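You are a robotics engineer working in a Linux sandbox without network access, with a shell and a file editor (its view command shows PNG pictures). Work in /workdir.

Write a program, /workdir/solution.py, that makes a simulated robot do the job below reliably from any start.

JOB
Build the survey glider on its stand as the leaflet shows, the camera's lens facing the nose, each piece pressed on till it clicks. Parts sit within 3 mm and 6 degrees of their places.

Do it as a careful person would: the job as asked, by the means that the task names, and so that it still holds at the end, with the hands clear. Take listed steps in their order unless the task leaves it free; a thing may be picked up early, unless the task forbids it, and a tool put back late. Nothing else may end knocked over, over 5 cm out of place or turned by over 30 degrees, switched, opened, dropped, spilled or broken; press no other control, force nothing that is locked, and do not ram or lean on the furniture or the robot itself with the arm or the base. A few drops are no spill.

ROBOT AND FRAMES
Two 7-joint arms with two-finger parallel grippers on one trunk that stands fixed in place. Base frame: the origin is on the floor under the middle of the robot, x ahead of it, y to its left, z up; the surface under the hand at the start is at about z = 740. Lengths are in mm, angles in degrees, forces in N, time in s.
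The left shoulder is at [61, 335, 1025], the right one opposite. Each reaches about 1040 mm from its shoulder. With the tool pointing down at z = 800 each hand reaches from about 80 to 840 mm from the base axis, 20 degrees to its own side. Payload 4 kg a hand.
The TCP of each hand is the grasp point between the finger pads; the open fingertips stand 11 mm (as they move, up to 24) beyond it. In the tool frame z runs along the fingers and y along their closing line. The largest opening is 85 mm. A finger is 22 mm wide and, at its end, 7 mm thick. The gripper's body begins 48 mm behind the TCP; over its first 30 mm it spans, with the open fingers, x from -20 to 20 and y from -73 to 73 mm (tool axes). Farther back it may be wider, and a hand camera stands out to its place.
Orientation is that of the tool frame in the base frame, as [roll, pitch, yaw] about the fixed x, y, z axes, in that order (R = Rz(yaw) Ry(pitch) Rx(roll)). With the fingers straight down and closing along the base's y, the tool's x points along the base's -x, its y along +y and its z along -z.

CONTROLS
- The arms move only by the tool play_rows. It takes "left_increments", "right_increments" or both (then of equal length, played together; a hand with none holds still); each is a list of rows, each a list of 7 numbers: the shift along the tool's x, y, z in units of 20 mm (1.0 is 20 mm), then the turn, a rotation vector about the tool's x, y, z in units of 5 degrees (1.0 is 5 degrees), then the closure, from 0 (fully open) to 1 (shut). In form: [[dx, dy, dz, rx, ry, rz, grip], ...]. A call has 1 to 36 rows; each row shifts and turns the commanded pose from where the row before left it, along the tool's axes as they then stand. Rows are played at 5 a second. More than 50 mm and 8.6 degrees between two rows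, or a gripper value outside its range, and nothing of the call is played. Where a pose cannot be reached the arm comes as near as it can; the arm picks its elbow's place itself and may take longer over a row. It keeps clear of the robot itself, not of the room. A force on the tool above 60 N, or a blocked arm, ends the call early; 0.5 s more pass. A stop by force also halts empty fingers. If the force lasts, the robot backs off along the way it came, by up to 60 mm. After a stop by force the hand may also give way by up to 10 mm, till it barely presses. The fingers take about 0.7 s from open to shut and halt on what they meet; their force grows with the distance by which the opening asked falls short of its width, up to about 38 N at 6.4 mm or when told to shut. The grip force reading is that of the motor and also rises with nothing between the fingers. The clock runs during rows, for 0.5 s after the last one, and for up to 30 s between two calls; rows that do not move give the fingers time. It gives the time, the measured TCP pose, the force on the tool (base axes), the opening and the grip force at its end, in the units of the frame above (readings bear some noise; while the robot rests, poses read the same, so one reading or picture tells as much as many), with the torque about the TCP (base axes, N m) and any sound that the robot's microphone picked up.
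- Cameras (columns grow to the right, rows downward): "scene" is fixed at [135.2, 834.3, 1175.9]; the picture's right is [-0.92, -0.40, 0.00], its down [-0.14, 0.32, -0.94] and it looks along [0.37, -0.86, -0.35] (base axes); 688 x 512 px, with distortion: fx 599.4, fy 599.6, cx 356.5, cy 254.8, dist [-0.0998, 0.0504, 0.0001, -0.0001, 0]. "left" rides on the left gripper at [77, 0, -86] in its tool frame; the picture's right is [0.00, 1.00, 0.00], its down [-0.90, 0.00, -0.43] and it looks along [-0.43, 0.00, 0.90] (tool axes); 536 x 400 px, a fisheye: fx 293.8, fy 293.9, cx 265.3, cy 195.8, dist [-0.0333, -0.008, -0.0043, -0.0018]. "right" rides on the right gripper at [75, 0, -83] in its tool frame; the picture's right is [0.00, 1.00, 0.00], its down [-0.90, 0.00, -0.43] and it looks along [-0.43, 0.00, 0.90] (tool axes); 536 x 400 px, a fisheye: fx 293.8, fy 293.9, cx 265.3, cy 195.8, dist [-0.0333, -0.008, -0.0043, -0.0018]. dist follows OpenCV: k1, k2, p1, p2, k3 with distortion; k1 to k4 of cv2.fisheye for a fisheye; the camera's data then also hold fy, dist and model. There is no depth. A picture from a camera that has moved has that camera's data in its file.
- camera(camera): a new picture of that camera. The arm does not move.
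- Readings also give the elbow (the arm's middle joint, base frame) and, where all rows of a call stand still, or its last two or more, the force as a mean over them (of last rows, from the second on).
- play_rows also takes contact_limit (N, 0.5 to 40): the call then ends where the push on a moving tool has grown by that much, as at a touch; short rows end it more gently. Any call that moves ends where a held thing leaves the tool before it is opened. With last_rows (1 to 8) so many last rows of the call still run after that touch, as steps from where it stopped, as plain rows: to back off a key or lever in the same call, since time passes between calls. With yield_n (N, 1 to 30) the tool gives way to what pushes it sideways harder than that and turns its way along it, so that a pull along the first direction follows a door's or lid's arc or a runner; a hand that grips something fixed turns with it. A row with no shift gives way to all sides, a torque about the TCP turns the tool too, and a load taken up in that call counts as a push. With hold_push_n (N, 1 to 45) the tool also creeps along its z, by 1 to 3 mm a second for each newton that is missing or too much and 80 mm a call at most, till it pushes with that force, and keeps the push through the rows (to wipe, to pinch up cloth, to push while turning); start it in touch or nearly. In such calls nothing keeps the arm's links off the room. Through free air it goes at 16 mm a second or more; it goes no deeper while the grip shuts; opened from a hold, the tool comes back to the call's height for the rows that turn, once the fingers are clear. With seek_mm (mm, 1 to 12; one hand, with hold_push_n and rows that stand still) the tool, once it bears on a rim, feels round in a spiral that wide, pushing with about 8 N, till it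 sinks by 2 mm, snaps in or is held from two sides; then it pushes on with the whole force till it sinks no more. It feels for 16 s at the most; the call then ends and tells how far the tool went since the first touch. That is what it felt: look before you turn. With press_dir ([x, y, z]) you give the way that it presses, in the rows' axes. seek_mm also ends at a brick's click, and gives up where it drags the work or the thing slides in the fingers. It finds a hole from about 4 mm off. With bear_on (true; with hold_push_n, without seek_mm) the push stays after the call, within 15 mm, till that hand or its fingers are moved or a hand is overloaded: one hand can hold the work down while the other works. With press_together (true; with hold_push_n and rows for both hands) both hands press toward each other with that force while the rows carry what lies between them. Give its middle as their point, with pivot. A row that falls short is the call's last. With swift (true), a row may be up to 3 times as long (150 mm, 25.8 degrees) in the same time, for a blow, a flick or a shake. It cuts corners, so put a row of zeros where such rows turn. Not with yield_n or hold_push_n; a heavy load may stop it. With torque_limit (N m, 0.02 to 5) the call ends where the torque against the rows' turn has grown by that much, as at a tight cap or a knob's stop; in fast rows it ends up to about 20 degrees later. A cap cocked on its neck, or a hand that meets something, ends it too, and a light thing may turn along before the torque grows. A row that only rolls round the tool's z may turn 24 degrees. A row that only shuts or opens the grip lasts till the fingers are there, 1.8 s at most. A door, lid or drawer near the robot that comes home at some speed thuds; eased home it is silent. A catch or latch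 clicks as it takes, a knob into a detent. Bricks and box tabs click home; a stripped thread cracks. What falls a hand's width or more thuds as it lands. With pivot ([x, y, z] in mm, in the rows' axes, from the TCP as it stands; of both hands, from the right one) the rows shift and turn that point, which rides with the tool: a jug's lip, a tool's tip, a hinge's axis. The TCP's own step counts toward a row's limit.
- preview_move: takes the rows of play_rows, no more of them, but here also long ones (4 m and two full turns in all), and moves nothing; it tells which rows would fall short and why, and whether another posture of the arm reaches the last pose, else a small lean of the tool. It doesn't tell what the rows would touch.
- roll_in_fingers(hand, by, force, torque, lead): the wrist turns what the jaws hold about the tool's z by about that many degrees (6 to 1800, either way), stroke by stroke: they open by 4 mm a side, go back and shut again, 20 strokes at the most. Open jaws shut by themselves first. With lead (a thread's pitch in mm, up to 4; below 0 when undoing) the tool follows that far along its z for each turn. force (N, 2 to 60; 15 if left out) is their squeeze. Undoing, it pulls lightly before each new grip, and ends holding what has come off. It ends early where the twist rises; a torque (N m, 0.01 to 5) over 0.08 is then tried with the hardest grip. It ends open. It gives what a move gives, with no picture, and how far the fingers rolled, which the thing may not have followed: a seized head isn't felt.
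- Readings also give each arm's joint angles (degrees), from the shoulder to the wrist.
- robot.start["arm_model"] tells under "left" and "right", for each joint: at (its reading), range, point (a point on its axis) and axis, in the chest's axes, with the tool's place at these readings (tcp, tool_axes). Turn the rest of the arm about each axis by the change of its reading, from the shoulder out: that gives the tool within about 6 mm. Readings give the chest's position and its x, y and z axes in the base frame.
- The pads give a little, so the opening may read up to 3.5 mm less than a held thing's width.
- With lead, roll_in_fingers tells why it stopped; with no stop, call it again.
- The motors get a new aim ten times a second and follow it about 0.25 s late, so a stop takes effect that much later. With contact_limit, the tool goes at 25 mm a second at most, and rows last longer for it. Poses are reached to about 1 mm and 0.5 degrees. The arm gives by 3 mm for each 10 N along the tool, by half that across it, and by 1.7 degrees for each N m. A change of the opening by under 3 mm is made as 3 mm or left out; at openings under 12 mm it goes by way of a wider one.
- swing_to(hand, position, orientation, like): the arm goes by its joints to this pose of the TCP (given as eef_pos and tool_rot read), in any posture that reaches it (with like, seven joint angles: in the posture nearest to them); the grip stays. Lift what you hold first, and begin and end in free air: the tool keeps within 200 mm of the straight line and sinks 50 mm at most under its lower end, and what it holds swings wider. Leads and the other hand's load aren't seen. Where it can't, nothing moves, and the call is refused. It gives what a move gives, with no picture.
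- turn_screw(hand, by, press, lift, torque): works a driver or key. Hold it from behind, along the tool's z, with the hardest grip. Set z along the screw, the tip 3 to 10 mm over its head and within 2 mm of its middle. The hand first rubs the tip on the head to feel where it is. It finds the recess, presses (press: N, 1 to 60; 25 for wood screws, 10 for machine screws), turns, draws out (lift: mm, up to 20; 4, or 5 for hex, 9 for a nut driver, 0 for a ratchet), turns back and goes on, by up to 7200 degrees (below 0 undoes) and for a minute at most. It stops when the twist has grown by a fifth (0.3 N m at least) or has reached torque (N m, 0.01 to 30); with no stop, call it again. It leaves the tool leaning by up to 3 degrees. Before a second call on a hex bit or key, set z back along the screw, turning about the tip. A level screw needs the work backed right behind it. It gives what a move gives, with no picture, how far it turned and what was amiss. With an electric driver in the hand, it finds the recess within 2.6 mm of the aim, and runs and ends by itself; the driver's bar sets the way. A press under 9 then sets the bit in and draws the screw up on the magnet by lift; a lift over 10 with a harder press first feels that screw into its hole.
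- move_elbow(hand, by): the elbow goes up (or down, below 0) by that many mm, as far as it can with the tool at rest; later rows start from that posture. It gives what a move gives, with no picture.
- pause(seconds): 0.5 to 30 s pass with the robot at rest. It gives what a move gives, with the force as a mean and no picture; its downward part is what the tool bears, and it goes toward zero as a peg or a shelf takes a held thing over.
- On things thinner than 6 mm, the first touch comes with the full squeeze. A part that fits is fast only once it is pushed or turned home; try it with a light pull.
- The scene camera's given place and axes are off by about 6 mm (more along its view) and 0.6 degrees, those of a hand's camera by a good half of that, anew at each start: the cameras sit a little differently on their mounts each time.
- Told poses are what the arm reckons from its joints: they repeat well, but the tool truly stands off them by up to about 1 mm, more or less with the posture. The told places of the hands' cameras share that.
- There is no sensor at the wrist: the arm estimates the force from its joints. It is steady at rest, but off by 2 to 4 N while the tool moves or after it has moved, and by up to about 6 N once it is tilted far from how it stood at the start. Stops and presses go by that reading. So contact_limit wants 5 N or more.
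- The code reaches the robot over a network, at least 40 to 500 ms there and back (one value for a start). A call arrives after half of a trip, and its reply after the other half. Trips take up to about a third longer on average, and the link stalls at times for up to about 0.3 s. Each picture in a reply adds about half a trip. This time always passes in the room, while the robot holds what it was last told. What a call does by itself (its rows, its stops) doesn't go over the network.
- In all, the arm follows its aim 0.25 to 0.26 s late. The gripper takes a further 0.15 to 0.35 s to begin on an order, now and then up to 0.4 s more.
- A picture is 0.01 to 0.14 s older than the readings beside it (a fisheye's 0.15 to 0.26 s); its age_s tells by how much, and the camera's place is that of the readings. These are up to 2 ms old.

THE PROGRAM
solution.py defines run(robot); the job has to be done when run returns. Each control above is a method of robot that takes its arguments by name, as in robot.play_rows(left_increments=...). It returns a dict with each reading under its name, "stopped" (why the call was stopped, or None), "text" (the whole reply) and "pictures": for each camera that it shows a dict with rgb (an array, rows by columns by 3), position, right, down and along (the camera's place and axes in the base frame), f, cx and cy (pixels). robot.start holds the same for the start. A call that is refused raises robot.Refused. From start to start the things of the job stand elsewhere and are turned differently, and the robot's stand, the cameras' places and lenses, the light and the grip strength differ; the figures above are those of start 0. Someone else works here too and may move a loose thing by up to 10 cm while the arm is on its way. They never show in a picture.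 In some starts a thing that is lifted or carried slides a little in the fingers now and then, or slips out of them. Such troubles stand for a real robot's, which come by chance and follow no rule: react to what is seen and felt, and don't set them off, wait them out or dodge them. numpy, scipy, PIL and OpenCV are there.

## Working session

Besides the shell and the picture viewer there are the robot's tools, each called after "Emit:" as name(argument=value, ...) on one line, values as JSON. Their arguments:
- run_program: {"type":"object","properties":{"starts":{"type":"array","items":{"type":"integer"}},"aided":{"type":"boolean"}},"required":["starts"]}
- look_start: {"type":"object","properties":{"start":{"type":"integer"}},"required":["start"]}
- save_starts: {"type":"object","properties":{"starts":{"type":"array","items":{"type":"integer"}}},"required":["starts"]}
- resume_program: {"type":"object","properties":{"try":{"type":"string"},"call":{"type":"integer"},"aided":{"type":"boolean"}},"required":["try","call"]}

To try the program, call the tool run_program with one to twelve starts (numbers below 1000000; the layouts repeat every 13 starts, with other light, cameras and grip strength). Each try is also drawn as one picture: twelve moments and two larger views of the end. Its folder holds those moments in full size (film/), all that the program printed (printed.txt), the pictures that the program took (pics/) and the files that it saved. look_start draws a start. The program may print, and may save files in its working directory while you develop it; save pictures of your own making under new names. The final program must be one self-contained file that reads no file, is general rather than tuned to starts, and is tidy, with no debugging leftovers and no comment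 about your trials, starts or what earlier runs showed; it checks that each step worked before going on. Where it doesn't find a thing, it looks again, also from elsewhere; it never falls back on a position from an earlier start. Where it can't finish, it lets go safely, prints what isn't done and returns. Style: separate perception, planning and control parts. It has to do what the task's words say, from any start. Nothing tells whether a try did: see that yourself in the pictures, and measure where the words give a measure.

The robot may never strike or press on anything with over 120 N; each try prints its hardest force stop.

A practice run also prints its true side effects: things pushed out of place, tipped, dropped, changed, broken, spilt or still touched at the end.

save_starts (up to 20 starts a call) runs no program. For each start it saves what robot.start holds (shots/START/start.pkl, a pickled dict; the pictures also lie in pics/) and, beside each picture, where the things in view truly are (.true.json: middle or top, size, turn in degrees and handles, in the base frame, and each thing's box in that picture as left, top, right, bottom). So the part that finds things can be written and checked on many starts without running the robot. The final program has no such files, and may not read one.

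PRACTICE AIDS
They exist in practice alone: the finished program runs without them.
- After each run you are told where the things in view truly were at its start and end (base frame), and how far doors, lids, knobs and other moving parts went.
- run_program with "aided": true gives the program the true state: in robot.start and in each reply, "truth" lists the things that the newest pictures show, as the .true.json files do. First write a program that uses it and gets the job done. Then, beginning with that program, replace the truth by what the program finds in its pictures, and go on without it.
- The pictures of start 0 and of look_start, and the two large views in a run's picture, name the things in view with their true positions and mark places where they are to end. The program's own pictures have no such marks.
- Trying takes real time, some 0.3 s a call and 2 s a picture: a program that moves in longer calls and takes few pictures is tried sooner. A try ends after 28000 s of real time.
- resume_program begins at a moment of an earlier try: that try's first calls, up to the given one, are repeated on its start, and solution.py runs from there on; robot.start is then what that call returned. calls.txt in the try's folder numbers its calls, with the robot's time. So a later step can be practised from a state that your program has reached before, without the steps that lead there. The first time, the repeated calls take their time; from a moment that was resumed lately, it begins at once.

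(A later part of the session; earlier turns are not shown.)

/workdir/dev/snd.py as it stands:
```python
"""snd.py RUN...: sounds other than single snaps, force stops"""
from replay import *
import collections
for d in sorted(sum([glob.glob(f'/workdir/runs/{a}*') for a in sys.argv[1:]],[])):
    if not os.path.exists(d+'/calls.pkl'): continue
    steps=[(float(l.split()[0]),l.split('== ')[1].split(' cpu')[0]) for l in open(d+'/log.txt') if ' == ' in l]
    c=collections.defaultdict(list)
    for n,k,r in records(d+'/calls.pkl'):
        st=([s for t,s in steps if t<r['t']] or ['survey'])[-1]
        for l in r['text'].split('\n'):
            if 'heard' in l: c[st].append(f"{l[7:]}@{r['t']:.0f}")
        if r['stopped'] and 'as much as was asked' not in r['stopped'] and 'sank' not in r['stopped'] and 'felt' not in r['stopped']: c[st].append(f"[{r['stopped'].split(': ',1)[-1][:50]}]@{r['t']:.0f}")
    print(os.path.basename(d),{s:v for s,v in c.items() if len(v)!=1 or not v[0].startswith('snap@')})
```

```bash
cd /workdir; free -m; cat /sys/fs/cgroup/memory.max /sys/fs/cgroup/memory.peak /sys/fs/cgroup/memory.events 2>/dev/null; df -h /workdir | tail -1; du -sh runs; for s in 14 36; do echo "-- $s"; tail -4 runs/020_start$s/log.txt | cut -c1-200; tail -3 runs/020_start$s/printed.txt; tail -2 runs/020_start$s/calls.txt | cut -c1-150; ls -l --time-style=full-iso runs/020_start$s/log.txt; done; ls runs | tail -13; ls -l --time-style=full-iso runs/020*/log.txt | awk '{print $7,$9}'
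```

```text
               total        used        free      shared  buff/cache   available
Mem:            3984         371        3485          13         359        3613
Swap:              0           0           0
/dev/vda        252G  4.4G   77G   6% /
2.8G	runs
-- 14
 543.4   watch right [477.8, -119.7, 892.6] eye [71.0, -123.0, 111.0] setbacks 0
 543.4   held#128 lr [0.62, 0.66] n11 [0.6, 0.1, -1.3] [-0.2, 1.1, 0.1]  G0.78 d[0.2, -0.0, 0.2] @[30.6, 1.4, 78.8] tilt1.0 yaw0.1
 545.6   held#130 lr [0.65, 0.76] n11 [-0.3, -0.1, 0.5] [0.4, -0.4, -0.2]  G0.82 d[-0.1, 0.1, -0.1] @[30.2, -0.0, 68.2] tilt0.6 yaw0.3
 560.0    PRESS 35.0 3 moved [  0.6   0.8 -44.7] F [-0.4, -0.3, -0.1] w 38.3 ['the left tool went since the first touch: [0.5, 0.5, -1.1]', 'heard: snap'] it sank and bears again, or is held from two 
long pin in hole 9: done
short pin in hole 1: done
short pin in hole 6: done
408 561.3 s play_rows
409 563.1 s play_rows
-rw-r--r-- 1 agent agent 15250 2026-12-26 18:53:06.457916868 +0000 runs/020_start14/log.txt
-- 36
 948.7   track#153 tailplane 0.90/0.90 d[0.0, -0.1, 0.2] a0
 956.2   closed right 18.5 for 18.6
 958.1   held#154 r [0.8] n1 [-0.2, 0.3, -0.2] [0.1, -1.4, 0.1] 
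 958.1  seat right [477.1, -61.3, 817.7]
green-tipped wing: done
red-tipped wing: done
wing clamp: done
487 964.2 s play_rows
488 967.6 s play_rows
-rw-r--r-- 1 agent agent 17457 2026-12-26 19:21:40.089989146 +0000 runs/020_start36/log.txt
019_start9
020_start14
020_start26
020_start28
020_start29
020_start30
020_start31
020_start32
020_start33
020_start34
020_start35
020_start36
020_start37
18:53:06.457916868 runs/020_start14/log.txt
19:33:27.846018998 runs/020_start26/log.txt
18:46:50.617901016 runs/020_start28/log.txt
19:28:39.922006854 runs/020_start29/log.txt
19:32:02.398015394 runs/020_start30/log.txt
19:36:46.118027361 runs/020_start31/log.txt
19:05:01.773947039 runs/020_start32/log.txt
19:33:14.802018448 runs/020_start33/log.txt
19:33:56.086020189 runs/020_start34/log.txt
19:31:17.870013516 runs/020_start35/log.txt
19:21:40.089989146 runs/020_start36/log.txt
19:33:31.586019156 runs/020_start37/log.txt
```

```bash
cd /workdir && awk '/== long pin in hole 8/,0' runs/020_start28/log.txt | sed -E 's/, /,/g; s/ +/ /g' | cut -c1-200 | head -70; python3 dev/snd.py 020
```

```text
 192.8 == long pin in hole 8 cpu 25
 192.8 state 3 call 140
 192.8 take right long pin [521.7,-393.5,752.0] (0,-4.5,5)X lean0 c2.8 open28 
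 202.8 track#43 long pin 0.88/0.88 d[-0.0,3.5,-0.6] a2 | short pin 0.87/1.00 d[-0.5,-1.9,-0.8] a1
 204.8 track#45 long pin 0.91/0.93 d[-0.9,-2.3,3.7] a2 | short pin 0.87/1.00 d[-0.5,-1.9,-0.8] a1
 207.1 move right [519.9,-386.7,776.6] off [0.4 0.2] dj 75 [14.0,43.0,29.0,106.0,-32.0,36.0,-55.0] []
 208.8 closed right 12.0 for 11.8
 210.2 held#46 r [0.7] n1 [0.7,-0.1,-0.7] [0.0,-2.8,-0.8] 
 210.2 hand_over [600.5,-270.4,826.9] (0,0,24)Y lean0 c0.3
 217.0 held#48 lr [0.77,0.88] n1 [-0.7,0.8,-0.2] [-0.2,0.3,1.1] flip-36
 221.7 closed left 11.6 for 11.8
 224.6 held#50 lr [0.68,0.78] n11 [1.7,0.0,2.2] [0.2,-0.5,0.1] 
 224.6 seat left [598.6,-10.4,798.8]
 228.1 note left [598.6,-35.8,884.3] F [0.7,-0.2,-1.6] w 0.0 [] stopped in row 12 (left hand): the held thing left the tool; the commanded pose is now the measured one
 228.1 EXC move Slip('the piece has slipped out of the fingers')
 237.4 search ['long pin']
 247.8 found long pin [585.3,-77.9,759.2] [0. 1. 0.]
 247.8 take right long pin [585.3,-77.9,759.2] (0,-4.5,5)X lean0 c2.2 open28 
 255.6 track#51 long pin 0.83/0.83 d[-1.1,1.4,2.2] a177
 255.6 take right long pin [634.3,-212.3,758.1] (0,-4.5,5)X lean-10 c4.1 open28 
 258.8 track#52 long pin 0.87/0.87 d[0.9,0.0,-3.1] a2 | tailplane 0.90/0.90 d[0.1,1.1,-1.6] a1
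 261.1 track#54 long pin 0.83/0.80 d[-0.9,1.0,1.6] a2 | tailplane 0.90/0.90 d[-0.2,0.1,0.5] a1
 264.9 closed right 12.0 for 11.8
 266.5 held#55 r [0.82] n1 [-1.2,-0.0,2.9] [-0.0,0.4,-1.4] 
 266.5 hand_over [600.4,-196.7,823.9] (4,0,24)Y lean0 c1.2
 275.5 held#57 lr [0.82,0.89] n1 [0.6,0.4,-1.2] [-0.0,0.9,0.1] flip-68
 280.4 closed left 12.0 for 11.8
 283.4 held#59 lr [0.69,0.87] n11 [-0.3,-0.4,0.5] [-0.4,0.7,1.1] 
 283.4 seat left [598.6,-10.4,798.8]
 291.7 watch right [539.0,-149.2,905.9] eye [0.0,-232.0,93.0] setbacks 0
 291.7 held#61 lr [0.72,0.56] n11 [-1.1,0.1,0.3] [0.5,1.0,-0.3] G0.78 d[-1.7,2.1,-0.5] @[-60.1,-0.8,38.9] tilt1.2 yaw90.5
 293.7 held#63 lr [0.77,0.59] n11 [-0.3,0.1,0.3] [-0.3,0.7,0.1] G0.76 d[-0.1,0.3,-0.2] @[-60.9,0.8,28.9] tilt1.0 yaw89.8
 299.9 PRESS 35.0 3 moved [ 1.3 -1.2 -25.4] F [0.3,-0.6,-0.4] w 12.0 ['the left tool went since the first touch: [0.2,0.1,-12.8]','heard: snap'] it sank and bears again,or is held from two sides
 303.5 seated#65 0.92 0.77 [-0.1,0.3,-1.0] [-0.3,0.2,0.0]
 303.5 == long pin in hole 9 cpu 32
 303.5 state 4 call 221
 303.5 take right long pin [568.3,-19.1,762.7] (0,-4.5,54.6)X lean0 c8.3 open28 
 310.8 track#66 long pin 0.91/0.91 d[-0.6,-7.0,4.6] a175
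 313.1 track#68 long pin 0.71/0.80 d[0.9,1.3,-2.5] a6
 314.5 track#70 long pin 0.93/0.93 d[0.6,-1.9,2.2] a2
 318.7 closed right 10.8 for 11.8
 319.6 note right [584.1,-84.6,800.2] F [0.2,0.4,-0.1] w 0.0 [] stopped in row 3 (right hand): the held thing left the tool; the commanded pose is now the measured one
 319.6 EXC move Slip('the piece has slipped out of the fingers')
 325.0 note right [480.0,-369.6,1060.0] F [0.1,-1.0,0.7] w 0.0 ['heard: thud'] 
 328.4 swing right True
 328.4 search ['long pin']
 333.4 not found long pin 
 340.1 not found long pin 
 346.2 not found long pin 
 351.5 not found long pin 
 356.4 not found long pin 
 360.6 not found long pin 
 362.6 not found long pin 
 368.2 not found long pin 
 371.6 not found long pin 
 374.9 not found long pin 
 381.1 not found long pin 
 387.0 not found long pin 
 387.0 not found long pin 
 392.8 not found long pin 
 397.9 not found long pin 
 402.5 not found long pin 
 404.6 not found long pin 
 404.6 EXC carry_out GiveUp('the long pin is nowhere to be seen')
 407.1 end cpu 37
020_start14 {}
020_start26 {}
020_start28 {'long pin in hole 8': ['[the held thing left the tool; the commanded pose i]@228', 'snap@300'], 'long pin in hole 9': ['[the held thing left the tool; the commanded pose i]@320', 'thud@325']}
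020_start29 {}
020_start30 {}
020_start31 {}
020_start32 {'beam on the stand': ['snap@106', '[the force on the tool passed its limit at 60 N (th]@128']}
020_start33 {'fin': ['[the held thing left the tool; the commanded pose i]@1039', 'snap@1112']}
020_start34 {}
020_start35 {}
020_start36 {}
020_start37 {}
```

```bash
cd /workdir && ls && wc -l src/*.py && ls -d */ | head -50 && free -m
```

```text
dev
pics
runs
shots
solution.py
src
start0
v
   187 src/a_geometry.py
   272 src/b_models.py
   225 src/c2_search.py
    70 src/c3_measure.py
   291 src/c_vision.py
   114 src/d_arms.py
   431 src/e_plan.py
   157 src/f_control.py
   504 src/g_job.py
  2251 total
dev/
pics/
runs/
shots/
src/
start0/
v/
               total        used        free      shared  buff/cache   available
Mem:            3984         367        3374          13         474        3617
Swap:              0           0           0
```

```bash
cd /workdir && cat src/a_geometry.py src/b_models.py
```

```text
"""Builds the survey glider on its stand.

Every piece is found in the hand cameras by fitting a model of its outline, picked up, passed to the
other hand if it lies on its side, lined up over its seat under both cameras and pressed on till it
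clicks. Lengths are in mm, angles in degrees, forces in N; a pose is a 4 x 4 matrix.
"""
import contextlib
import copy
import functools
import heapq
import itertools
import re
from dataclasses import dataclass, field, replace

import cv2
import numpy as np
from scipy.linalg import block_diag
from scipy.spatial import ConvexHull
from scipy.spatial.transform import Rotation

# ======================================================================================================
# Geometry
# ======================================================================================================

X, Y, Z = np.eye(3)


def unit(v):
    v = np.asarray(v, float)
    return v / np.maximum(np.linalg.norm(v, axis=-1, keepdims=True), 1e-12)


def pose(rotation=np.eye(3), at=(0, 0, 0)):
    matrix = np.eye(4)
    matrix[:3, :3], matrix[:3, 3] = rotation, at
    return matrix


def shift(v):
    return pose(at=v)


def turn(vector, about=(0, 0, 0)):
    """The turn by a rotation vector (degrees) about a point."""
    rotation = Rotation.from_rotvec(np.radians(vector)).as_matrix()
    return pose(rotation, np.asarray(about, float) - rotation @ about)


def turn_between(a, b):
    """The rotation vector (degrees, base axes) that takes the axes of pose a to those of pose b."""
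    return np.degrees(Rotation.from_matrix(b[:3, :3] @ a[:3, :3].T).as_rotvec())


def frame(y, z, at=(0, 0, 0)):
    """The pose with this z axis, and with its y axis as near to y as can be."""
    z = unit(z)
    x = unit(np.cross(y, z))
    return pose(np.column_stack([x, np.cross(z, x), z]), at)


def inverse(matrix):
    return pose(matrix[:3, :3].T, -matrix[:3, :3].T @ matrix[:3, 3])


def apply(matrix, points):
    return np.asarray(points, float) @ matrix[:3, :3].T + matrix[:3, 3]


def angle(a, b):
    return float(np.degrees(np.arccos(np.clip(unit(a) @ unit(b), -1, 1))))


def apart(a, b, point=(0, 0, 0)):
    """How far two poses of a thing differ: the distance at one of its points, and the angle."""
    return float(np.linalg.norm(apply(a, point) - apply(b, point))), float(np.linalg.norm(turn_between(a, b)))


def offset(a, b, point=(0, 0, 0)):
    """The shift of a point and the turn that lead from one pose of a thing to another."""
    return np.r_[apply(b, point) - apply(a, point), turn_between(a, b)]


def ramp(value, low, high):
    return np.clip((value - low) / (high - low), 0, 1)


class Solid:
    """A convex piece of one colour, with its face planes and with points sampled along its edges."""

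    def __init__(self, colour, corners, spacing=2.0):
        self.colour, self.corners = colour, np.asarray(corners, float)
        hull = ConvexHull(self.corners)
        self.planes = np.unique(hull.equations.round(6), axis=0)
        self.centre = (self.corners.min(0) + self.corners.max(0)) / 2
        self.radius = np.linalg.norm(self.corners - self.centre, axis=1).max()
        face, slot = np.nonzero(hull.neighbors > np.arange(len(hull.neighbors))[:, None])
        sides = np.stack([hull.equations[face, :3], hull.equations[hull.neighbors[face, slot], :3]], 1)
        ends = np.stack([hull.simplices[face, (slot + 1) % 3], hull.simplices[face, (slot + 2) % 3]], 1)
        bent = (sides[:, 0] * sides[:, 1]).sum(1) < 0.99999
        sides, ends = sides[bent], ends[bent]
        lengths = np.linalg.norm(self.corners[ends[:, 1]] - self.corners[ends[:, 0]], axis=1)
        counts = np.maximum(1, np.round(lengths / spacing)).astype(int)
        edge = np.repeat(np.arange(len(ends)), counts)
        self.ends, self.sides = ends[edge], sides[edge]
        self.share = np.concatenate([(np.arange(n) + 0.5) / n for n in counts])[:, None]
        span = self.corners[self.ends[:, 1]] - self.corners[self.ends[:, 0]]
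        self.points = self.corners[self.ends[:, 0]] + self.share * span
        self.steps = span / counts[edge, None]
        self.skin = np.vstack([self.corners, self.points])

    def distance(self, points):
        """Signed distance of points; too small rather than too large beside an edge."""
        return (points @ self.planes[:, :3].T + self.planes[:, 3]).max(-1)

    def entry(self, eye, rays):
        """How far each unit ray from the eye goes till it enters; infinite where it misses."""
        result = np.full(len(rays), np.inf)
        offset = self.centre - eye
        near = np.nonzero(offset @ offset - (rays @ offset) ** 2 < self.radius ** 2)[0]
        if len(near):
            slope = rays[near] @ self.planes[:, :3].T
            depth = -(self.planes[:, :3] @ eye + self.planes[:, 3]) / np.where(slope == 0, 1e-12, slope)
            enter = np.where(slope < 0, depth, -np.inf).max(1)
            leave = np.where(slope >= 0, depth, np.inf).min(1)
            result[near] = np.where((enter < leave) & (enter > 0), enter, np.inf)
        return result


class Shape:
    """A rigid thing made of convex solids. The first solid has the thing's main colour."""

    def __init__(self, solids):
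        self.solids = solids
        self.corners = np.vstack([solid.corners for solid in solids])
        self.centre = (self.corners.min(0) + self.corners.max(0)) / 2
        self.radius = np.linalg.norm(self.corners - self.centre, axis=1).max()
        self.centres = np.array([solid.centre for solid in solids])
        self.radii = np.array([solid.radius for solid in solids])


def gap(shape, place, others, limit=15.0):
    """The clearance, up to limit, between a placed shape and a list of (shape, pose); below 0 in overlap."""
    best = limit
    for other, other_place in others:
        there = inverse(other_place) @ place
        centres = apply(there, shape.centres)
        loose = np.linalg.norm(centres[:, None] - other.centres, axis=2) - shape.radii[:, None] - other.radii
        back = inverse(there)
        for i, j in zip(*np.nonzero(loose < best)):
            a, b = shape.solids[i], other.solids[j]
            if b.distance(centres[i]) - a.radius > best or a.distance(apply(back, b.centre)) - b.radius > best:
                continue
            for solid, points in ((b, apply(there, a.skin)), (a, apply(back, b.skin))):
                points = points[((points - solid.centre) ** 2).sum(1) < (solid.radius + max(best, 0)) ** 2]
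                if len(points):
                    best = min(best, solid.distance(points).min())
    return float(best)


def circle(radius, centre=(0, 0), sides=24):
    around = np.linspace(0, 2 * np.pi, sides, endpoint=False)
    return np.column_stack([np.cos(around), np.sin(around)]) * radius + centre


def rounded(half_x, half_y, radius, sides=16):
    """The outline of a rectangle with round corners."""
    return np.vstack([circle(radius, (sx * (half_x - radius), sy * (half_y - radius)), sides)
                      for sx in (-1, 1) for sy in (-1, 1)])


def stack(*layers):
    """The corners of (outline, height) layers."""
    return np.vstack([np.column_stack([outline, np.full(len(outline), z)]) for outline, z in layers])


def prism(outline, bottom, top):
    return stack((outline, bottom), (outline, top))


def box(xs, ys, zs):
    return np.array(list(itertools.product(xs, ys, zs)), float)


def lathe(profile, centre=(0, 0), sides=24):
    """The corners of a round thing with a profile of (radius, height)."""
    return stack(*[(circle(radius, centre, sides), z) for radius, z in profile])


# ======================================================================================================
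# Models: the gripper, the workplace and the kit
# ======================================================================================================

TABLE_TOP, BOARD_TOP = 740.0, 748.6
FULL_OPENING = 85.0


def fingertip(opening):
    """How far the fingertips stand beyond the TCP."""
    return np.sqrt(57.49 ** 2 - (opening / 2 - 5.6) ** 2) - 33.2


def plate(outline, half_thickness):
    """The corners of an outline in y and z, given a thickness along x."""
    return prism(np.array(outline, float), -half_thickness, half_thickness)[:, [2, 0, 1]]


def gripper(opening):
    """A hand with its camera and wrist, in the tool frame."""
    return gripper_at(round(min(max(opening, 0), FULL_OPENING)))


@functools.lru_cache(None)
def gripper_at(opening):
    h, tip = opening / 2, fingertip(opening)
    knee = (55 + 7 * np.sqrt(opening / FULL_OPENING), -70 - 24 * opening / FULL_OPENING)
    finger = [plate([(h, tip), (h + 7, tip), (h + 7, tip - 37.5), (h, tip - 37.5)], 11),
              plate([(h + 7, tip - 2), (h + 10, tip - 3), (h + 15, tip - 37), (h + 7, tip - 37)], 8),
              plate([(h + 1, tip - 38), (h + 16, tip - 37), (h + 30, tip - 52), (h + 1, tip - 52)], 14),
              plate(np.vstack([circle(6.5, (h + 7, tip - 45), 8), circle(7, (13, -84), 8)]), 19.5),
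              plate(np.vstack([circle(7, (h + 26, tip - 57), 8), circle(7, knee, 8), [(24, -96)]]), 14)]
    body = [stack((rounded(28, 32, 5, 4), -72), (circle(38, sides=12), -92), (circle(40, sides=12), -140)),
            prism(circle(48, sides=12), -350, -135),
            box((-54, -30), (-22, 22), (-120, -80)),
            box((30, 84), (-47, 47), (-165, -133))]
    camera = [box((30, 68), (-8, 8), (-122, -98)),
              apply(shift((82, 0, -97)) @ turn((0, -25.5, 0)), box((-16, 16), (-16, 16), (-16, 8)))]
    pieces = finger + [corners * [1, -1, 1] for corners in finger] + body + camera
    return Shape([Solid("dark", corners, 3 if i < 10 else 12) for i, corners in enumerate(pieces)])


def fingers(opening):
    """What a hand's own camera sees of it."""
    return Shape(gripper(opening).solids[:11])


PADS = Shape([Solid("dark", box((-10, 10), (side * 42.5, side * 49.6), (-26.6, 10.9))) for side in (-1, 1)])


def hub(bottom=0.0, top=19.2):
    """A piece with round ends that goes over two pins."""
    return prism(np.vstack([circle(9.3, (10, 0)), circle(9.3, (-10, 0))]), bottom, top)


def aerofoil(y, front, back, top):
    chord = back - front
    return [(front, y, 2.4), (front, y, 0.55 * top + 0.5), (front + 0.15 * chord, y, top), (front + 0.4 * chord, y, top),
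            (back, y, 3.4), (back, y, 2.4), (front + 0.35 * chord, y, 0)]


def pin(colour, length):
    shaft = lathe([(5.6, 0.2), (5.9, 0.6), (5.9, length - 0.6), (5.6, length - 0.2)])
    return [Solid(colour, shaft), Solid(colour, lathe([(5.9, 17.4), (7.3, 19), (7.3, 20.6), (5.9, 22.2)]))]


def wing(side, tip_colour, lug):
    tip = [(x, y, z) for y in (186.1, 190.3) for x, z in ((12, 0), (-25.3, 0), (-10.1, 26.6), (-28.3, 26.6))]
    pieces = [("white", aerofoil(25.7, 27, -27.8, 9) + aerofoil(186.1, 12, -25.3, 7.4)),
              ("white", box((-19, 19), (10, 25.7), (0, 19.2))), ("white", hub(*lug)),
              ("white", box((-14, 14), (5, 11), lug)), (tip_colour, tip)]
    return [Solid(colour, np.multiply(corners, [1, side, 1])) for colour, corners in pieces]


def beam():
    nose = [(x, y * side) for x, y in ((110, 9.3), (120, 6.8), (126, 4.4), (129.6, 0.8)) for side in (-1, 1)]
    rings = [Solid("blue", prism(circle(8.9, (x, 0)), 18, 19.1)) for x in (40, 20, -60, -80)]
    return [Solid("red", prism(np.vstack([circle(9.3, (-100, 0)), nose]), 0, 19)), *rings]


def stand():
    posts = [Solid("grey", prism(circle(8.7, (x, 0)), 9, 49.8)) for x in (-100, 100)]
    pegs = [Solid(None, lathe([(6, 49.8), (6, 66), (4.5, 67.6)], (x, 0))) for x in (-100, 100)]
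    return [Solid("grey", prism(rounded(121.6, 37.2, 8.6), 0.4, 9.2), 3), *posts, *pegs]


def tailplane():
    blade = np.array(aerofoil(8, 17.4, -19.1, 7) + aerofoil(72.3, -2, -24.3, 7))
    return [Solid("white", hub()), Solid("white", blade), Solid("white", blade * [1, -1, 1])]


def fin():
    blade = [(x, y, z) for y in (-2.7, 2.7) for x, z in ((18.6, 19.2), (-18.7, 19.2), (-10.2, 69.7), (-29.9, 69.7))]
    return [Solid("red", hub(0, 20)), Solid("red", blade)]


def canopy():
    layers = ((1, 0), (1, 10), (0.97, 17.8), (0.85, 23), (0.62, 26.7), (0.28, 28.7))
    return [Solid("teal", stack(*[(circle(size, sides=32) * [19.6, 11.6], z) for size, z in layers]))]


def pod():
    body = stack((rounded(14, 12.9, 2), 0.4), (rounded(14, 12.9, 2), 28), (rounded(12.9, 11.8, 2), 29.1))
    return [Solid("yellow", body), Solid("dark", plate(circle(7.6, (0, 18.2)), 3.75) + [17.75, 0, 0]),
            Solid("dark", prism(circle(6.5), 0.35, 1))]


BOARD = Shape([Solid("board", box((-145.3, 145.3), (-385.5, 385.5), (-0.1, 0)), 8)])
GROUND = Shape([Solid(None, box((-150, 150), (-390, 390), (-60, 0)), 10),
                Solid(None, box((-400, 900), (-900, 900), (-60, TABLE_TOP - BOARD_TOP)), 500)])
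BOARD_EDGE = Shape([Solid(None, box((-151, 151), (-391, 391), (-60, -1.5)), 10)])
RACK = Shape([Solid("wood", box((-125.8, -99), (-315.8, -115.2), (0, 12.4)), 3)])
LEAFLET = Shape([Solid("white", [(x, y, z) for y in (-210, 210) for x, z in ((0, 8), (2, 8), (148, 265), (150, 265))], 8),
                 Solid(None, [(x, y, z) for y in (-210, 210) for x, z in ((3, 0), (150, 262), (195, 0))], 40)])


SHIFTING, PASSING, PRESSING = range(3)


@dataclass(eq=False)
class Grip:
    """A way to hold a piece, in the piece's frame: the closing line, the way the fingers point and the spot
    between their tips. use is the most that the grip is good for."""
    use: int
    closing: np.ndarray
    pointing: np.ndarray
    tips: tuple
    width: float
    cost: float = 0.0


@dataclass(eq=False)
class Grasp:
    """A grip made definite: tool is the TCP's pose in the piece's frame. Twins of one grasp share their family."""
    grip: Grip
    tool: np.ndarray
    cost: float
    family: tuple


@dataclass(eq=False)
class Kind:
    """A kind of piece. Its x axis points to the glider's nose, z up, and the origin is under its hole or holes.

    ups are the ways up it can lie, the usual one first; twins are the turns that leave it the same, and mix_ups
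    the rotation vectors that leave it looking nearly so.
    """
    name: str
    shape: Shape
    ups: list
    grips: list
    twins: list = field(default_factory=lambda: [np.eye(4)])
    count: int = 1
    mix_ups: list = ()

    @property
    def colour(self):
        return self.shape.solids[0].colour

    @property
    def fair_support(self):
        """The share of its outline that a fit finds at least, in a close view. Black shows least."""
        return 0.42 if self.colour == "dark" else 0.52

    def grasps(self):
        """Each grip on each twin, with the camera on either side, straight and leaning about the closing line."""
        found = {}
        for grip, lean, half, twin in itertools.product(self.grips, (0, 10, -10, 20, -20), (0, 180), self.twins):
            tips = frame(grip.closing, grip.pointing, grip.tips) @ shift(-Z * 11 * abs(np.sin(np.radians(lean))))
            tool = twin @ tips @ turn(Z * half) @ turn(Y * lean) @ shift(-Z * fingertip(grip.width))
            grasp = Grasp(grip, tool, grip.cost + abs(lean) / 30, (grip, lean, half))
            found.setdefault(tuple(tool.round(2).ravel()), grasp)
        return list(found.values())

    def resting(self, up):
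        """The pose that puts the piece this way up on z = 0, with its middle over the origin."""
        up = unit(up)
        place = turn(unit(np.cross(up, Z) + 1e-9 * X) * angle(up, Z))
        middle = apply(place, self.shape.centre)
        return shift((-middle[0], -middle[1], -apply(place, self.shape.corners)[:, 2].min())) @ place


def spins(count, flip_about=None):
    """Equal turns about z; with flip_about, also those after a turn end over end about that height."""
    turns = [turn(Z * 360 * i / count) for i in range(count)]
    return turns if flip_about is None else turns + [t @ turn(Y * 180, Z * flip_about) for t in turns]


def from_sides(use, closing, x, depth, z, width, cost=0.0):
    """The grips from the left and from the right whose tips reach that far beyond the piece's middle plane."""
    return [Grip(use, closing, side * Y, (x, side * depth, z), width, cost) for side in (-1, 1)]


def beam_grips():
    grips = [Grip(PRESSING, Y, -Z, (x, 0, 4), 18.6, cost) for x, cost in ((5, 0), (-15, 0.3), (25, 0.3))]
    for x in (-45, 60):
        grips += [Grip(PASSING, Y, -Z, (x, 0, 4), 18.6), Grip(PASSING, Y, Z, (x, 0, 15), 18.6),
                  *from_sides(PASSING, Z, x, 5.5, 9.5, 19)]
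    return grips


def wing_grips(side, tips):
    return [Grip(PRESSING, X, -Z, (0, side * 5, tips), 38.6), Grip(PRESSING, X, -Z, (0, side * 10, tips), 38.6, 0.4),
            Grip(SHIFTING, X, -Z, (-2.5, side * 75, 0), 50, 2), Grip(PASSING, X, Z, (-2.5, side * 75, 12), 50)]


def pin_grips(length):
    return [Grip(PRESSING, Y, -Z, (0, 0, 24), 11.8), Grip(PRESSING, Y, -Z, (4, 0, 24), 11.8, 0.3),
            Grip(PASSING, X, -Y, (0, -4.5, 5), 11.8), Grip(PASSING, X, -Y, (0, -4.5, 1), 11.8, 0.3),
            Grip(PASSING, Y, Z, (0, 0, 16.5), 11.8),
            *[Grip(SHIFTING, X, -Y, (0, -4.5, z), 11.8) for z in (34, length - 5)],
            *[Grip(SHIFTING, Z, -Y, (x, -4, length / 2), length, 0.3 + abs(x) / 8) for x in (0, 8, -8)]]


STAND = Kind("stand", Shape(stand()), [Z], [], spins(2))
BEAM = Kind("beam", Shape(beam()), [Z, Y, -Y, -Z], beam_grips(), mix_ups=[90 * X, 180 * X, 270 * X])
GREEN_WING = Kind("green-tipped wing", Shape(wing(-1, "green", (0, 9.8))), [Z, (0, -0.04, -1)], wing_grips(-1, 4))
RED_WING = Kind("red-tipped wing", Shape(wing(1, "red", (9.8, 19.6))), [Z, (0, 0.04, -1)], wing_grips(1, 11.5))
TAILPLANE = Kind("tailplane", Shape(tailplane()), [Z, (0, 0.24, -1), (0, -0.24, -1)],
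                 [Grip(PRESSING, Y, -Z, (0, 0, 9.5), 18.6), Grip(PRESSING, X, -Z, (0, 0, 4), 38.6, 1.2),
                  Grip(PASSING, X, Z, (0, 0, 14), 38.6)], mix_ups=[180 * X])
FIN = Kind("fin", Shape(fin()), [(0, 1, -0.125), (0, -1, -0.125), Z],
           [Grip(PRESSING, Y, -Z, (0, 0, 5), 18.6), Grip(PRESSING, Y, -Z, (-3, 0, 21.5), 5.4, 0.3),
            *from_sides(PASSING, X, 0, 6.5, 7, 38.6), *from_sides(SHIFTING, Z, -12, 3, 34.8, 69.7, 0.5)])
CLAMP = Kind("wing clamp", Shape([Solid("orange", hub())]), [Z, Y],
             [Grip(PRESSING, Y, -Z, (0, 0, 4), 18.6), Grip(PRESSING, X, -Z, (0, 0, 4), 38.6, 1.2),
              Grip(PASSING, X, -Y, (0, -6, 6), 38.6), Grip(SHIFTING, Z, -Y, (0, -6, 9.6), 19.2)], spins(2, 9.6))
POD = Kind("camera pod", Shape(pod()), [Z, Y, -Y, X, -Z],
           [Grip(PRESSING, Y, -Z, (0, 0, 5), 25.8), Grip(PRESSING, Y, -Z, (0, 0, 15), 25.8, 0.6),
            Grip(SHIFTING, X, -Z, (3.75, 0, 8), 35.5), Grip(PASSING, X, Z, (3.75, 0, 24), 35.5),
            Grip(PASSING, Y, Z, (0, 0, 10), 25.8, 0.5), Grip(PASSING, Y, -X, (-9, 0, -1), 25.8),
            Grip(SHIFTING, Z, -X, (-9, 0, 14.7), 28.7), *from_sides(PASSING, X, 3.75, 7, 12, 35.5),
            *from_sides(SHIFTING, Z, 0, 8, 14.7, 28.7)], mix_ups=[90 * X, 180 * X, 270 * X, 90 * Z, 180 * Z, 270 * Z])
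CANOPY = Kind("canopy", Shape(canopy()), [(0, 1, -0.05), Z, -Z],
              [Grip(PRESSING, Y, -Z, (0, 0, 3), 23.2), Grip(PRESSING, Y, -Z, (0, 0, 7), 23.2, 0.3),
               Grip(PASSING, X, -Y, (0, -7, 7), 39.2), Grip(SHIFTING, Z, -Y, (0, -7, 14.3), 28.7, 0.5),
               Grip(PASSING, X, Z, (0, 0, 17), 39.2)], spins(2))
LONG_PIN = Kind("long pin", Shape(pin("blue", 59.6)), [(0, 1, -0.038), Z, -Z], pin_grips(59.6), spins(4), 4, [180 * Y])
SHORT_PIN = Kind("short pin", Shape(pin("dark", 39.6)), [Y, Z], pin_grips(39.6), spins(4, 19.8), 2)
KINDS = [STAND, GREEN_WING, RED_WING, TAILPLANE, BEAM, FIN, CLAMP, POD, CANOPY, LONG_PIN, SHORT_PIN]


@dataclass(eq=False)
class Step:
    """A line of the leaflet: a piece, its seat in the beam's frame and how far it slides on to get there.

    aside is how far to the left it is held on the way, to keep it off the edge of its neighbour.
    """
    name: str
    kind: Kind
    seat: tuple
    stroke: float
    aside: float = 0.0


def hole(number, height=0.0):
    return 100.0 - 20 * number, 0.0, height


POST_HEIGHT = 50.3
STEPS = [Step("beam on the stand", BEAM, hole(5), 17.6),
         *[Step(f"long pin in hole {n}", LONG_PIN, hole(n), 20) for n in (3, 4, 8, 9)],
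         *[Step(f"short pin in hole {n}", SHORT_PIN, hole(n), 20) for n in (1, 6)],
         Step("green-tipped wing", GREEN_WING, hole(3.5, 20), 40),
         Step("red-tipped wing", RED_WING, hole(3.5, 20), 30, 0.6),
         Step("wing clamp", CLAMP, hole(3.5, 40), 20),
         Step("tailplane", TAILPLANE, hole(8.5, 20), 40),
         Step("fin", FIN, hole(8.5, 40), 20),
         Step("canopy", CANOPY, hole(1, 20), 20),
         Step("camera pod", POD, hole(6, 20), 20)]
```

```bash
cd /workdir && cat src/c_vision.py
```

```text
# ======================================================================================================
# Perception: pictures, colours and outline fitting
# ======================================================================================================

BOARD_GREEN = np.array([81.0, 100.0, 88.7], np.float32)
LOOKS = {"dark": ["dark", "black", "neutral"]}  # Glossy black mirrors the lamp and its neighbours.


def board_colour(rgb):
    """The colour of the board in a picture, or None if it shows too little of it."""
    small = cv2.resize(rgb, None, fx=0.25, fy=0.25, interpolation=cv2.INTER_AREA).reshape(-1, 3) + 4.0
    red, blue = np.log(small[:, 0] / small[:, 1]), np.log(small[:, 2] / small[:, 1])
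    green = (red < -0.03) & (red > -0.55) & (blue < 0.03) & (blue > -0.45) & (small[:, 1] > 35)
    return np.median(small[green], 0) if green.mean() > 0.03 else None


def likeness(colour, rgb):
    """How much (0 to 1) balanced pixels look like one of the kit's colours."""
    a, b = np.log(rgb[..., 0] / rgb[..., 1]), np.log(rgb[..., 2] / rgb[..., 1])
    light = np.log(rgb.max(-1) / BOARD_GREEN[1])
    if colour == "blue":
        return ramp(b, 0.12, 0.3) * ramp(b - a, 0.25, 0.5)
    if colour == "red":
        return ramp(a, 0.15, 0.35) * ramp(b + 0.25 * a, -0.15, 0.0)
    if colour == "orange":
        return ramp(a, 0.3, 0.45) * ramp(-b - 0.25 * a, 0.0, 0.2)
    if colour == "yellow":
        return ramp(-b, 0.45, 0.7) * ramp(a, 0.48, 0.36)
    if colour == "teal":
        return ramp(-a, 0.35, 0.55) * ramp(b, 0.25, 0.15) * ramp(b - 0.25 * a, -0.16, -0.06)
    if colour == "green":
        return ramp(-a, 0.28, 0.42) * ramp(-b, 0.2, 0.32)
    if colour == "board":
        return ramp(-a, 0.04, 0.14) * ramp(-a, 0.6, 0.45) * ramp(b, 0.12, 0.02)
    if colour == "wood":
        return ramp(a, 0.0, 0.08) * ramp(a - b, 0.12, 0.25) * ramp(a, 0.5, 0.38)
    if colour == "black":
        return ramp(light, 0.2, -1.0) * np.maximum(ramp(a, -0.14, -0.04), ramp(light, -0.7, -1.1))
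    neutral = ramp(a, -0.17, -0.07) * ramp(a - b, 0.33, 0.2) * ramp(b - a, 0.4, 0.25)
    if colour == "neutral":
        return neutral
    if colour == "white":
        return neutral * ramp(light, -0.3, 0.5)
    if colour == "grey":
        return np.maximum(neutral * ramp(light, 1.0, 0.6), ramp(light, -0.9, -1.3))
    return np.maximum(neutral * ramp(light, 0.5, 0.2), ramp(light, -0.9, -1.3))


def pixel_grid(size):
    return np.stack(np.meshgrid(np.arange(size[1]), np.arange(size[0])), -1).astype(float)


class View:
    """A hand camera's fisheye picture, balanced on the board's green.

    mount is the camera's pose in the tool frame; hands are the (shape, pose) of the hands that may hide things.
    """

    def __init__(self, picture, tool, mount, green, hands=()):
        self.rgb = (picture["rgb"].astype(np.float32) + 4) * (BOARD_GREEN / green).astype(np.float32)
        self.focal = np.array([picture["f"], picture["fy"]])
        self.middle = np.array([picture["cx"], picture["cy"]])
        self.bend = np.asarray(picture["dist"], float)
        self.tool, self.mount, self.hands, self.maps = tool, mount, list(hands), {}

    @property
    def camera(self):
        return self.tool @ self.mount

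    @property
    def eye(self):
        return self.camera[:3, 3]

    def seen_from(self, tool, hands):
        """The same picture, taken to be made with the hand elsewhere."""
        view = copy.copy(self)
        view.tool, view.hands = tool, hands
        return view

    def project(self, points):
        local = apply(inverse(self.camera), points)
        off = np.maximum(np.hypot(local[..., 0], local[..., 1]), 1e-9)
        theta = np.minimum(np.arctan2(off, local[..., 2]), 1.35)
        bent = theta * np.polyval([*self.bend[::-1], 1], theta ** 2)
        return local[..., :2] * (bent / off)[..., None] * self.focal + self.middle

    def ground(self, pixels, height):
        """Where the rays through pixels meet a level plane; far away for those that don't."""
        off = (pixels - self.middle) / self.focal
        theta = np.linspace(0, 1.35, 200)
        theta = np.interp(np.linalg.norm(off, axis=-1), theta * np.polyval([*self.bend[::-1], 1], theta ** 2), theta)
        rays = np.concatenate([unit(off) * np.sin(theta)[..., None], np.cos(theta)[..., None]], -1)
        rays = rays @ self.camera[:3, :3].T
        return self.eye + rays * (height - self.eye[2]) / np.minimum(rays[..., 2:], -1e-3)

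    def patch(self, solid, place):
        """The polygon that a solid covers in the picture."""
        points = apply(place, solid.skin if solid.radius > 60 else solid.corners)
        return cv2.convexHull(self.project(points).astype(np.float32))[:, 0]

    def uncovered(self, things, margin=2):
        """The mask of the pixels that show neither a hand nor one of these (shape, pose)."""
        pixels = pixel_grid(self.rgb.shape)
        mask = self.shows(pixels).astype(np.uint8)
        for shape, place in [*things, *self.hands]:
            for solid in shape.solids:
                if (apply(place, solid.centre) - self.eye) @ self.camera[:3, 2] > 15:
                    cv2.fillConvexPoly(mask, self.patch(solid, place).round().astype(np.int32), 0)
        return cv2.erode(mask, np.ones((2 * margin + 1,) * 2, np.uint8)) > 0

    def alike(self, colour):
        if colour not in self.maps:
            self.maps[colour] = likeness(colour, cv2.GaussianBlur(self.rgb, (0, 0), 0.8)).astype(np.float32)
        return self.maps[colour]

    def shows(self, pixels, margin=4):
        height, width = self.rgb.shape[:2]
        inside = (pixels > margin).all(-1) & (pixels < [width - margin, height - margin]).all(-1)
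        return inside & (np.linalg.norm(pixels - self.middle, axis=-1) < 0.53 * width - margin)

    def sample(self, pixels):
        """The colours at a 2-D array of pixels."""
        return cv2.remap(self.rgb, pixels.astype(np.float32), None, cv2.INTER_LINEAR,
                         borderMode=cv2.BORDER_REPLICATE)


@dataclass
class Body:
    """A shape being fitted. It is expected at prior, within slack (mm, then degrees) along the given axes."""
    shape: Shape
    place: np.ndarray
    slack: tuple = (20, 20, 20, 30, 30, 30)
    axes: np.ndarray = field(default_factory=lambda: np.eye(3))
    pivot: np.ndarray = None
    support: float = 0.0
    evidence: float = 0.0
    seen: float = 0.0
    traces: list = None

    def __post_init__(self):
        self.prior = self.place.copy()
        self.pivot = self.shape.centre if self.pivot is None else np.asarray(self.pivot, float)

    def beats(self, other, margin):
        """Whether this fit explains clearly more than another, and not just by hiding more of its outline."""
        return self.evidence > other.evidence + margin and self.support * self.seen > other.support * other.seen


def outline(view, shape, place, blockers=()):
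    """The visible points of a shape's outline, as a list of (solid, indices into its points)."""
    eye = apply(inverse(place), view.eye)
    found, aims, colours = [], [], []
    for solid in shape.solids:
        if solid.colour is not None:
            facing = np.einsum("ijk,ik->ij", solid.sides, eye - solid.points) > 0
            index = np.nonzero(facing[:, 0] != facing[:, 1])[0]
            index = index[view.shows(view.project(apply(place, solid.points[index])))]
            found.append((solid, index))
            aims.append(solid.points[index] + 0.5 * outward(solid, index, eye))
            colours += [solid.colour] * len(index)
    aims, colours = apply(place, np.vstack(aims)) - view.eye, np.array(colours, str)
    rays, depth = unit(aims), np.linalg.norm(aims, axis=1)
    free = np.ones(len(rays), bool)
    for other, other_place in [(shape, place), *blockers, *view.hands]:
        there = inverse(other_place)
        other_eye, other_rays = apply(there, view.eye), rays @ there[:3, :3].T
        for solid in other.solids:
            entry = solid.entry(other_eye, other_rays)
            free &= ~((entry < depth - 1) | (np.isfinite(entry) & (colours == solid.colour)))
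    splits = np.split(free, np.cumsum([len(index) for _, index in found])[:-1])
    return [(solid, index[keep]) for (solid, index), keep in zip(found, splits) if keep.any()]


def outward(solid, index, eye):
    """Unit vectors across the line of sight that point out of a solid at points of its outline."""
    normal = unit(np.cross(solid.steps[index], solid.points[index] - eye))
    return normal * np.sign((normal * solid.sides[index].sum(1)).sum(1))[:, None]


def ending(alike):
    """How clearly (0 to 1) a likeness ends at each step of some profiles, leaving out four steps at either end."""
    inner = np.maximum(alike[:, 1:-7], np.maximum(alike[:, 2:-6], alike[:, 3:-5]))
    outer = np.minimum(alike[:, 6:-2], alike[:, 7:-1])
    return ramp(inner - outer, -0.1, 0.6) * (0.25 + 0.75 * inner)


class Trace:
    """The outline of a body in one view, and the edges of the picture that go with it."""

    def __init__(self, view, body, blockers):
        self.view, self.body = view, body
        self.parts = outline(view, body.shape, body.place, blockers)
        eye = apply(inverse(body.place), view.eye)
        none = [np.zeros((0, 3))]
        self.points = np.vstack(none + [solid.points[index] for solid, index in self.parts])
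        steps = np.vstack(none + [solid.steps[index] for solid, index in self.parts])
        out = np.vstack(none + [outward(solid, index, eye) for solid, index in self.parts])
        self.colours = np.array([solid.colour for solid, index in self.parts for _ in index], str)
        pixels = self.pixels()
        along = self.pixels(steps) - pixels
        self.length = np.linalg.norm(along, axis=1)
        self.normal = unit(along[:, ::-1] * [1, -1])
        self.normal *= np.sign((self.normal * (self.pixels(out) - pixels)).sum(1))[:, None]
        self.edges, self.trust = pixels, np.zeros(len(pixels))

    def pixels(self, aside=0.0):
        return self.view.project(apply(self.body.place, self.points + aside))

    def search(self, reach):
        """Looks across the outline, up to reach pixels, for the edge where the body's colour ends."""
        if not len(self.points):
            return
        pixels, steps = self.pixels(), np.arange(-reach - 4, reach + 5)
        line = pixels[:, None] + steps[:, None] * self.normal[:, None]
        side = (self.normal[:, ::-1] * [0.7, -0.7])[:, None]
        profile = (self.view.sample(line + side) + self.view.sample(line - side)) / 2
        change = np.linalg.norm(profile[:, 2:] - profile[:, :-2], axis=2) / (profile[:, 1:-1].mean(2) + 60)
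        before, here, after = change[:, 2:-4], change[:, 3:-3], change[:, 4:-2]
        trust = np.zeros(here.shape)
        for colour in np.unique(self.colours):
            rows = self.colours == colour
            trust[rows] = np.max([ending(likeness(look, profile[rows])) for look in LOOKS.get(colour, [colour])], 0)
        trust *= ((here >= before) & (here > after)) * ramp(here, 0.03, 0.14)
        merit = trust * np.sqrt(here) * np.exp(-0.6 * (steps[4:-4] / reach) ** 2)
        pick = np.arange(len(line)), merit.argmax(1)
        fine = 0.5 * (after[pick] - before[pick]) / np.maximum(2 * here[pick] - before[pick] - after[pick], 1e-6)
        self.edges = pixels + (steps[4:-4][pick[1]] + np.clip(fine, -0.5, 0.5))[:, None] * self.normal
        self.trust = trust[pick]

    def misses(self):
        return ((self.edges - self.pixels()) * self.normal).sum(1)

    def slopes(self, pivot):
        """How the outline moves across itself for a shift of the body and for a turn about a point (base axes)."""
        points = apply(self.body.place, self.points)
        pixels = self.view.project(points + np.vstack([np.zeros(3), 0.1 * np.eye(3)])[:, None])
        by_shift = 10 * ((pixels[1:] - pixels[0]) * self.normal).sum(-1).T
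        return np.hstack([by_shift, np.radians(np.cross(points - pivot, by_shift))])

    def weights(self, spread):
        return self.trust * np.minimum(self.length / 3, 1.5) / ((1 + (self.misses() / spread) ** 2) * (0.3 + spread)) ** 2


def fit(bodies, views, blockers=(), reaches=(10, 5, 3, 2), loose=()):
    """Moves the bodies till their outlines lie on the edges in all views, and rates each body.

    loose lists (views, slack): the common mount of these views is fitted too, within that slack about the TCP.
    """
    group = {view: len(bodies) + i for i, (members, _) in enumerate(loose) for view in members}
    mounts = [members[0].mount for members, _ in loose]
    for reach in reaches:
        traces = [(i, Trace(view, body, [*blockers, *[(b.shape, b.place) for b in bodies if b is not body]]))
                  for i, body in enumerate(bodies) for view in views]
        for spread in (0.7 * reach, 0.35 * reach):
            for _, trace in traces:
                trace.search(reach)
            for _ in range(2):
                stiffness = [np.kron(np.eye(2), b.axes) / np.square(b.slack) @ np.kron(np.eye(2), b.axes.T) for b in bodies]
                stiffness += [np.diag(1 / np.square(slack)) for _, slack in loose]
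                matrix = block_diag(*stiffness)
                pull = matrix @ np.concatenate(
                    [offset(b.place, b.prior, b.pivot) for b in bodies]
                    + [offset(np.eye(4), mount @ inverse(members[0].mount)) for mount, (members, _) in zip(mounts, loose)])
                for i, trace in traces:
                    slopes = np.zeros((len(trace.points), len(pull) // 6, 6))
                    slopes[:, i] = trace.slopes(apply(bodies[i].place, bodies[i].pivot))
                    if trace.view in group:
                        tool = trace.view.tool
                        slopes[:, group[trace.view]] = -trace.slopes(tool[:3, 3]) @ np.kron(np.eye(2), tool[:3, :3])
                    slopes = slopes.reshape(-1, len(pull))
                    weighted = slopes.T * trace.weights(spread)
                    matrix, pull = matrix + weighted @ slopes, pull + weighted @ trace.misses()
                steps = np.linalg.solve(matrix, pull).reshape(-1, 6)
                for body, step in zip(bodies, steps):
                    body.place = shift(step[:3]) @ turn(step[3:], apply(body.place, body.pivot)) @ body.place
                for view, i in group.items():
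                    view.mount = shift(steps[i, :3]) @ turn(steps[i, 3:]) @ view.mount
    for i, body in enumerate(bodies):
        rate(body, [trace for j, trace in traces if j == i])


def rate(body, traces):
    """Sets how many pixels of a body's outline are in view, the share of them that lies on edges, and the
    evidence for the body: what lies on edges less what doesn't, with the small second colours counted extra."""
    length = np.concatenate([trace.length for trace in traces])
    colours = np.concatenate([trace.colours for trace in traces])
    agree = np.concatenate([trace.trust * np.exp(-0.5 * (trace.misses() / 1.1) ** 2) for trace in traces])
    body.traces, body.seen = traces, float(length.sum())
    body.support = float(length @ agree / max(body.seen, 1.0))
    body.evidence = float(length * np.where(colours == body.shape.solids[0].colour, 1, 2) @ (agree - 0.35))
```

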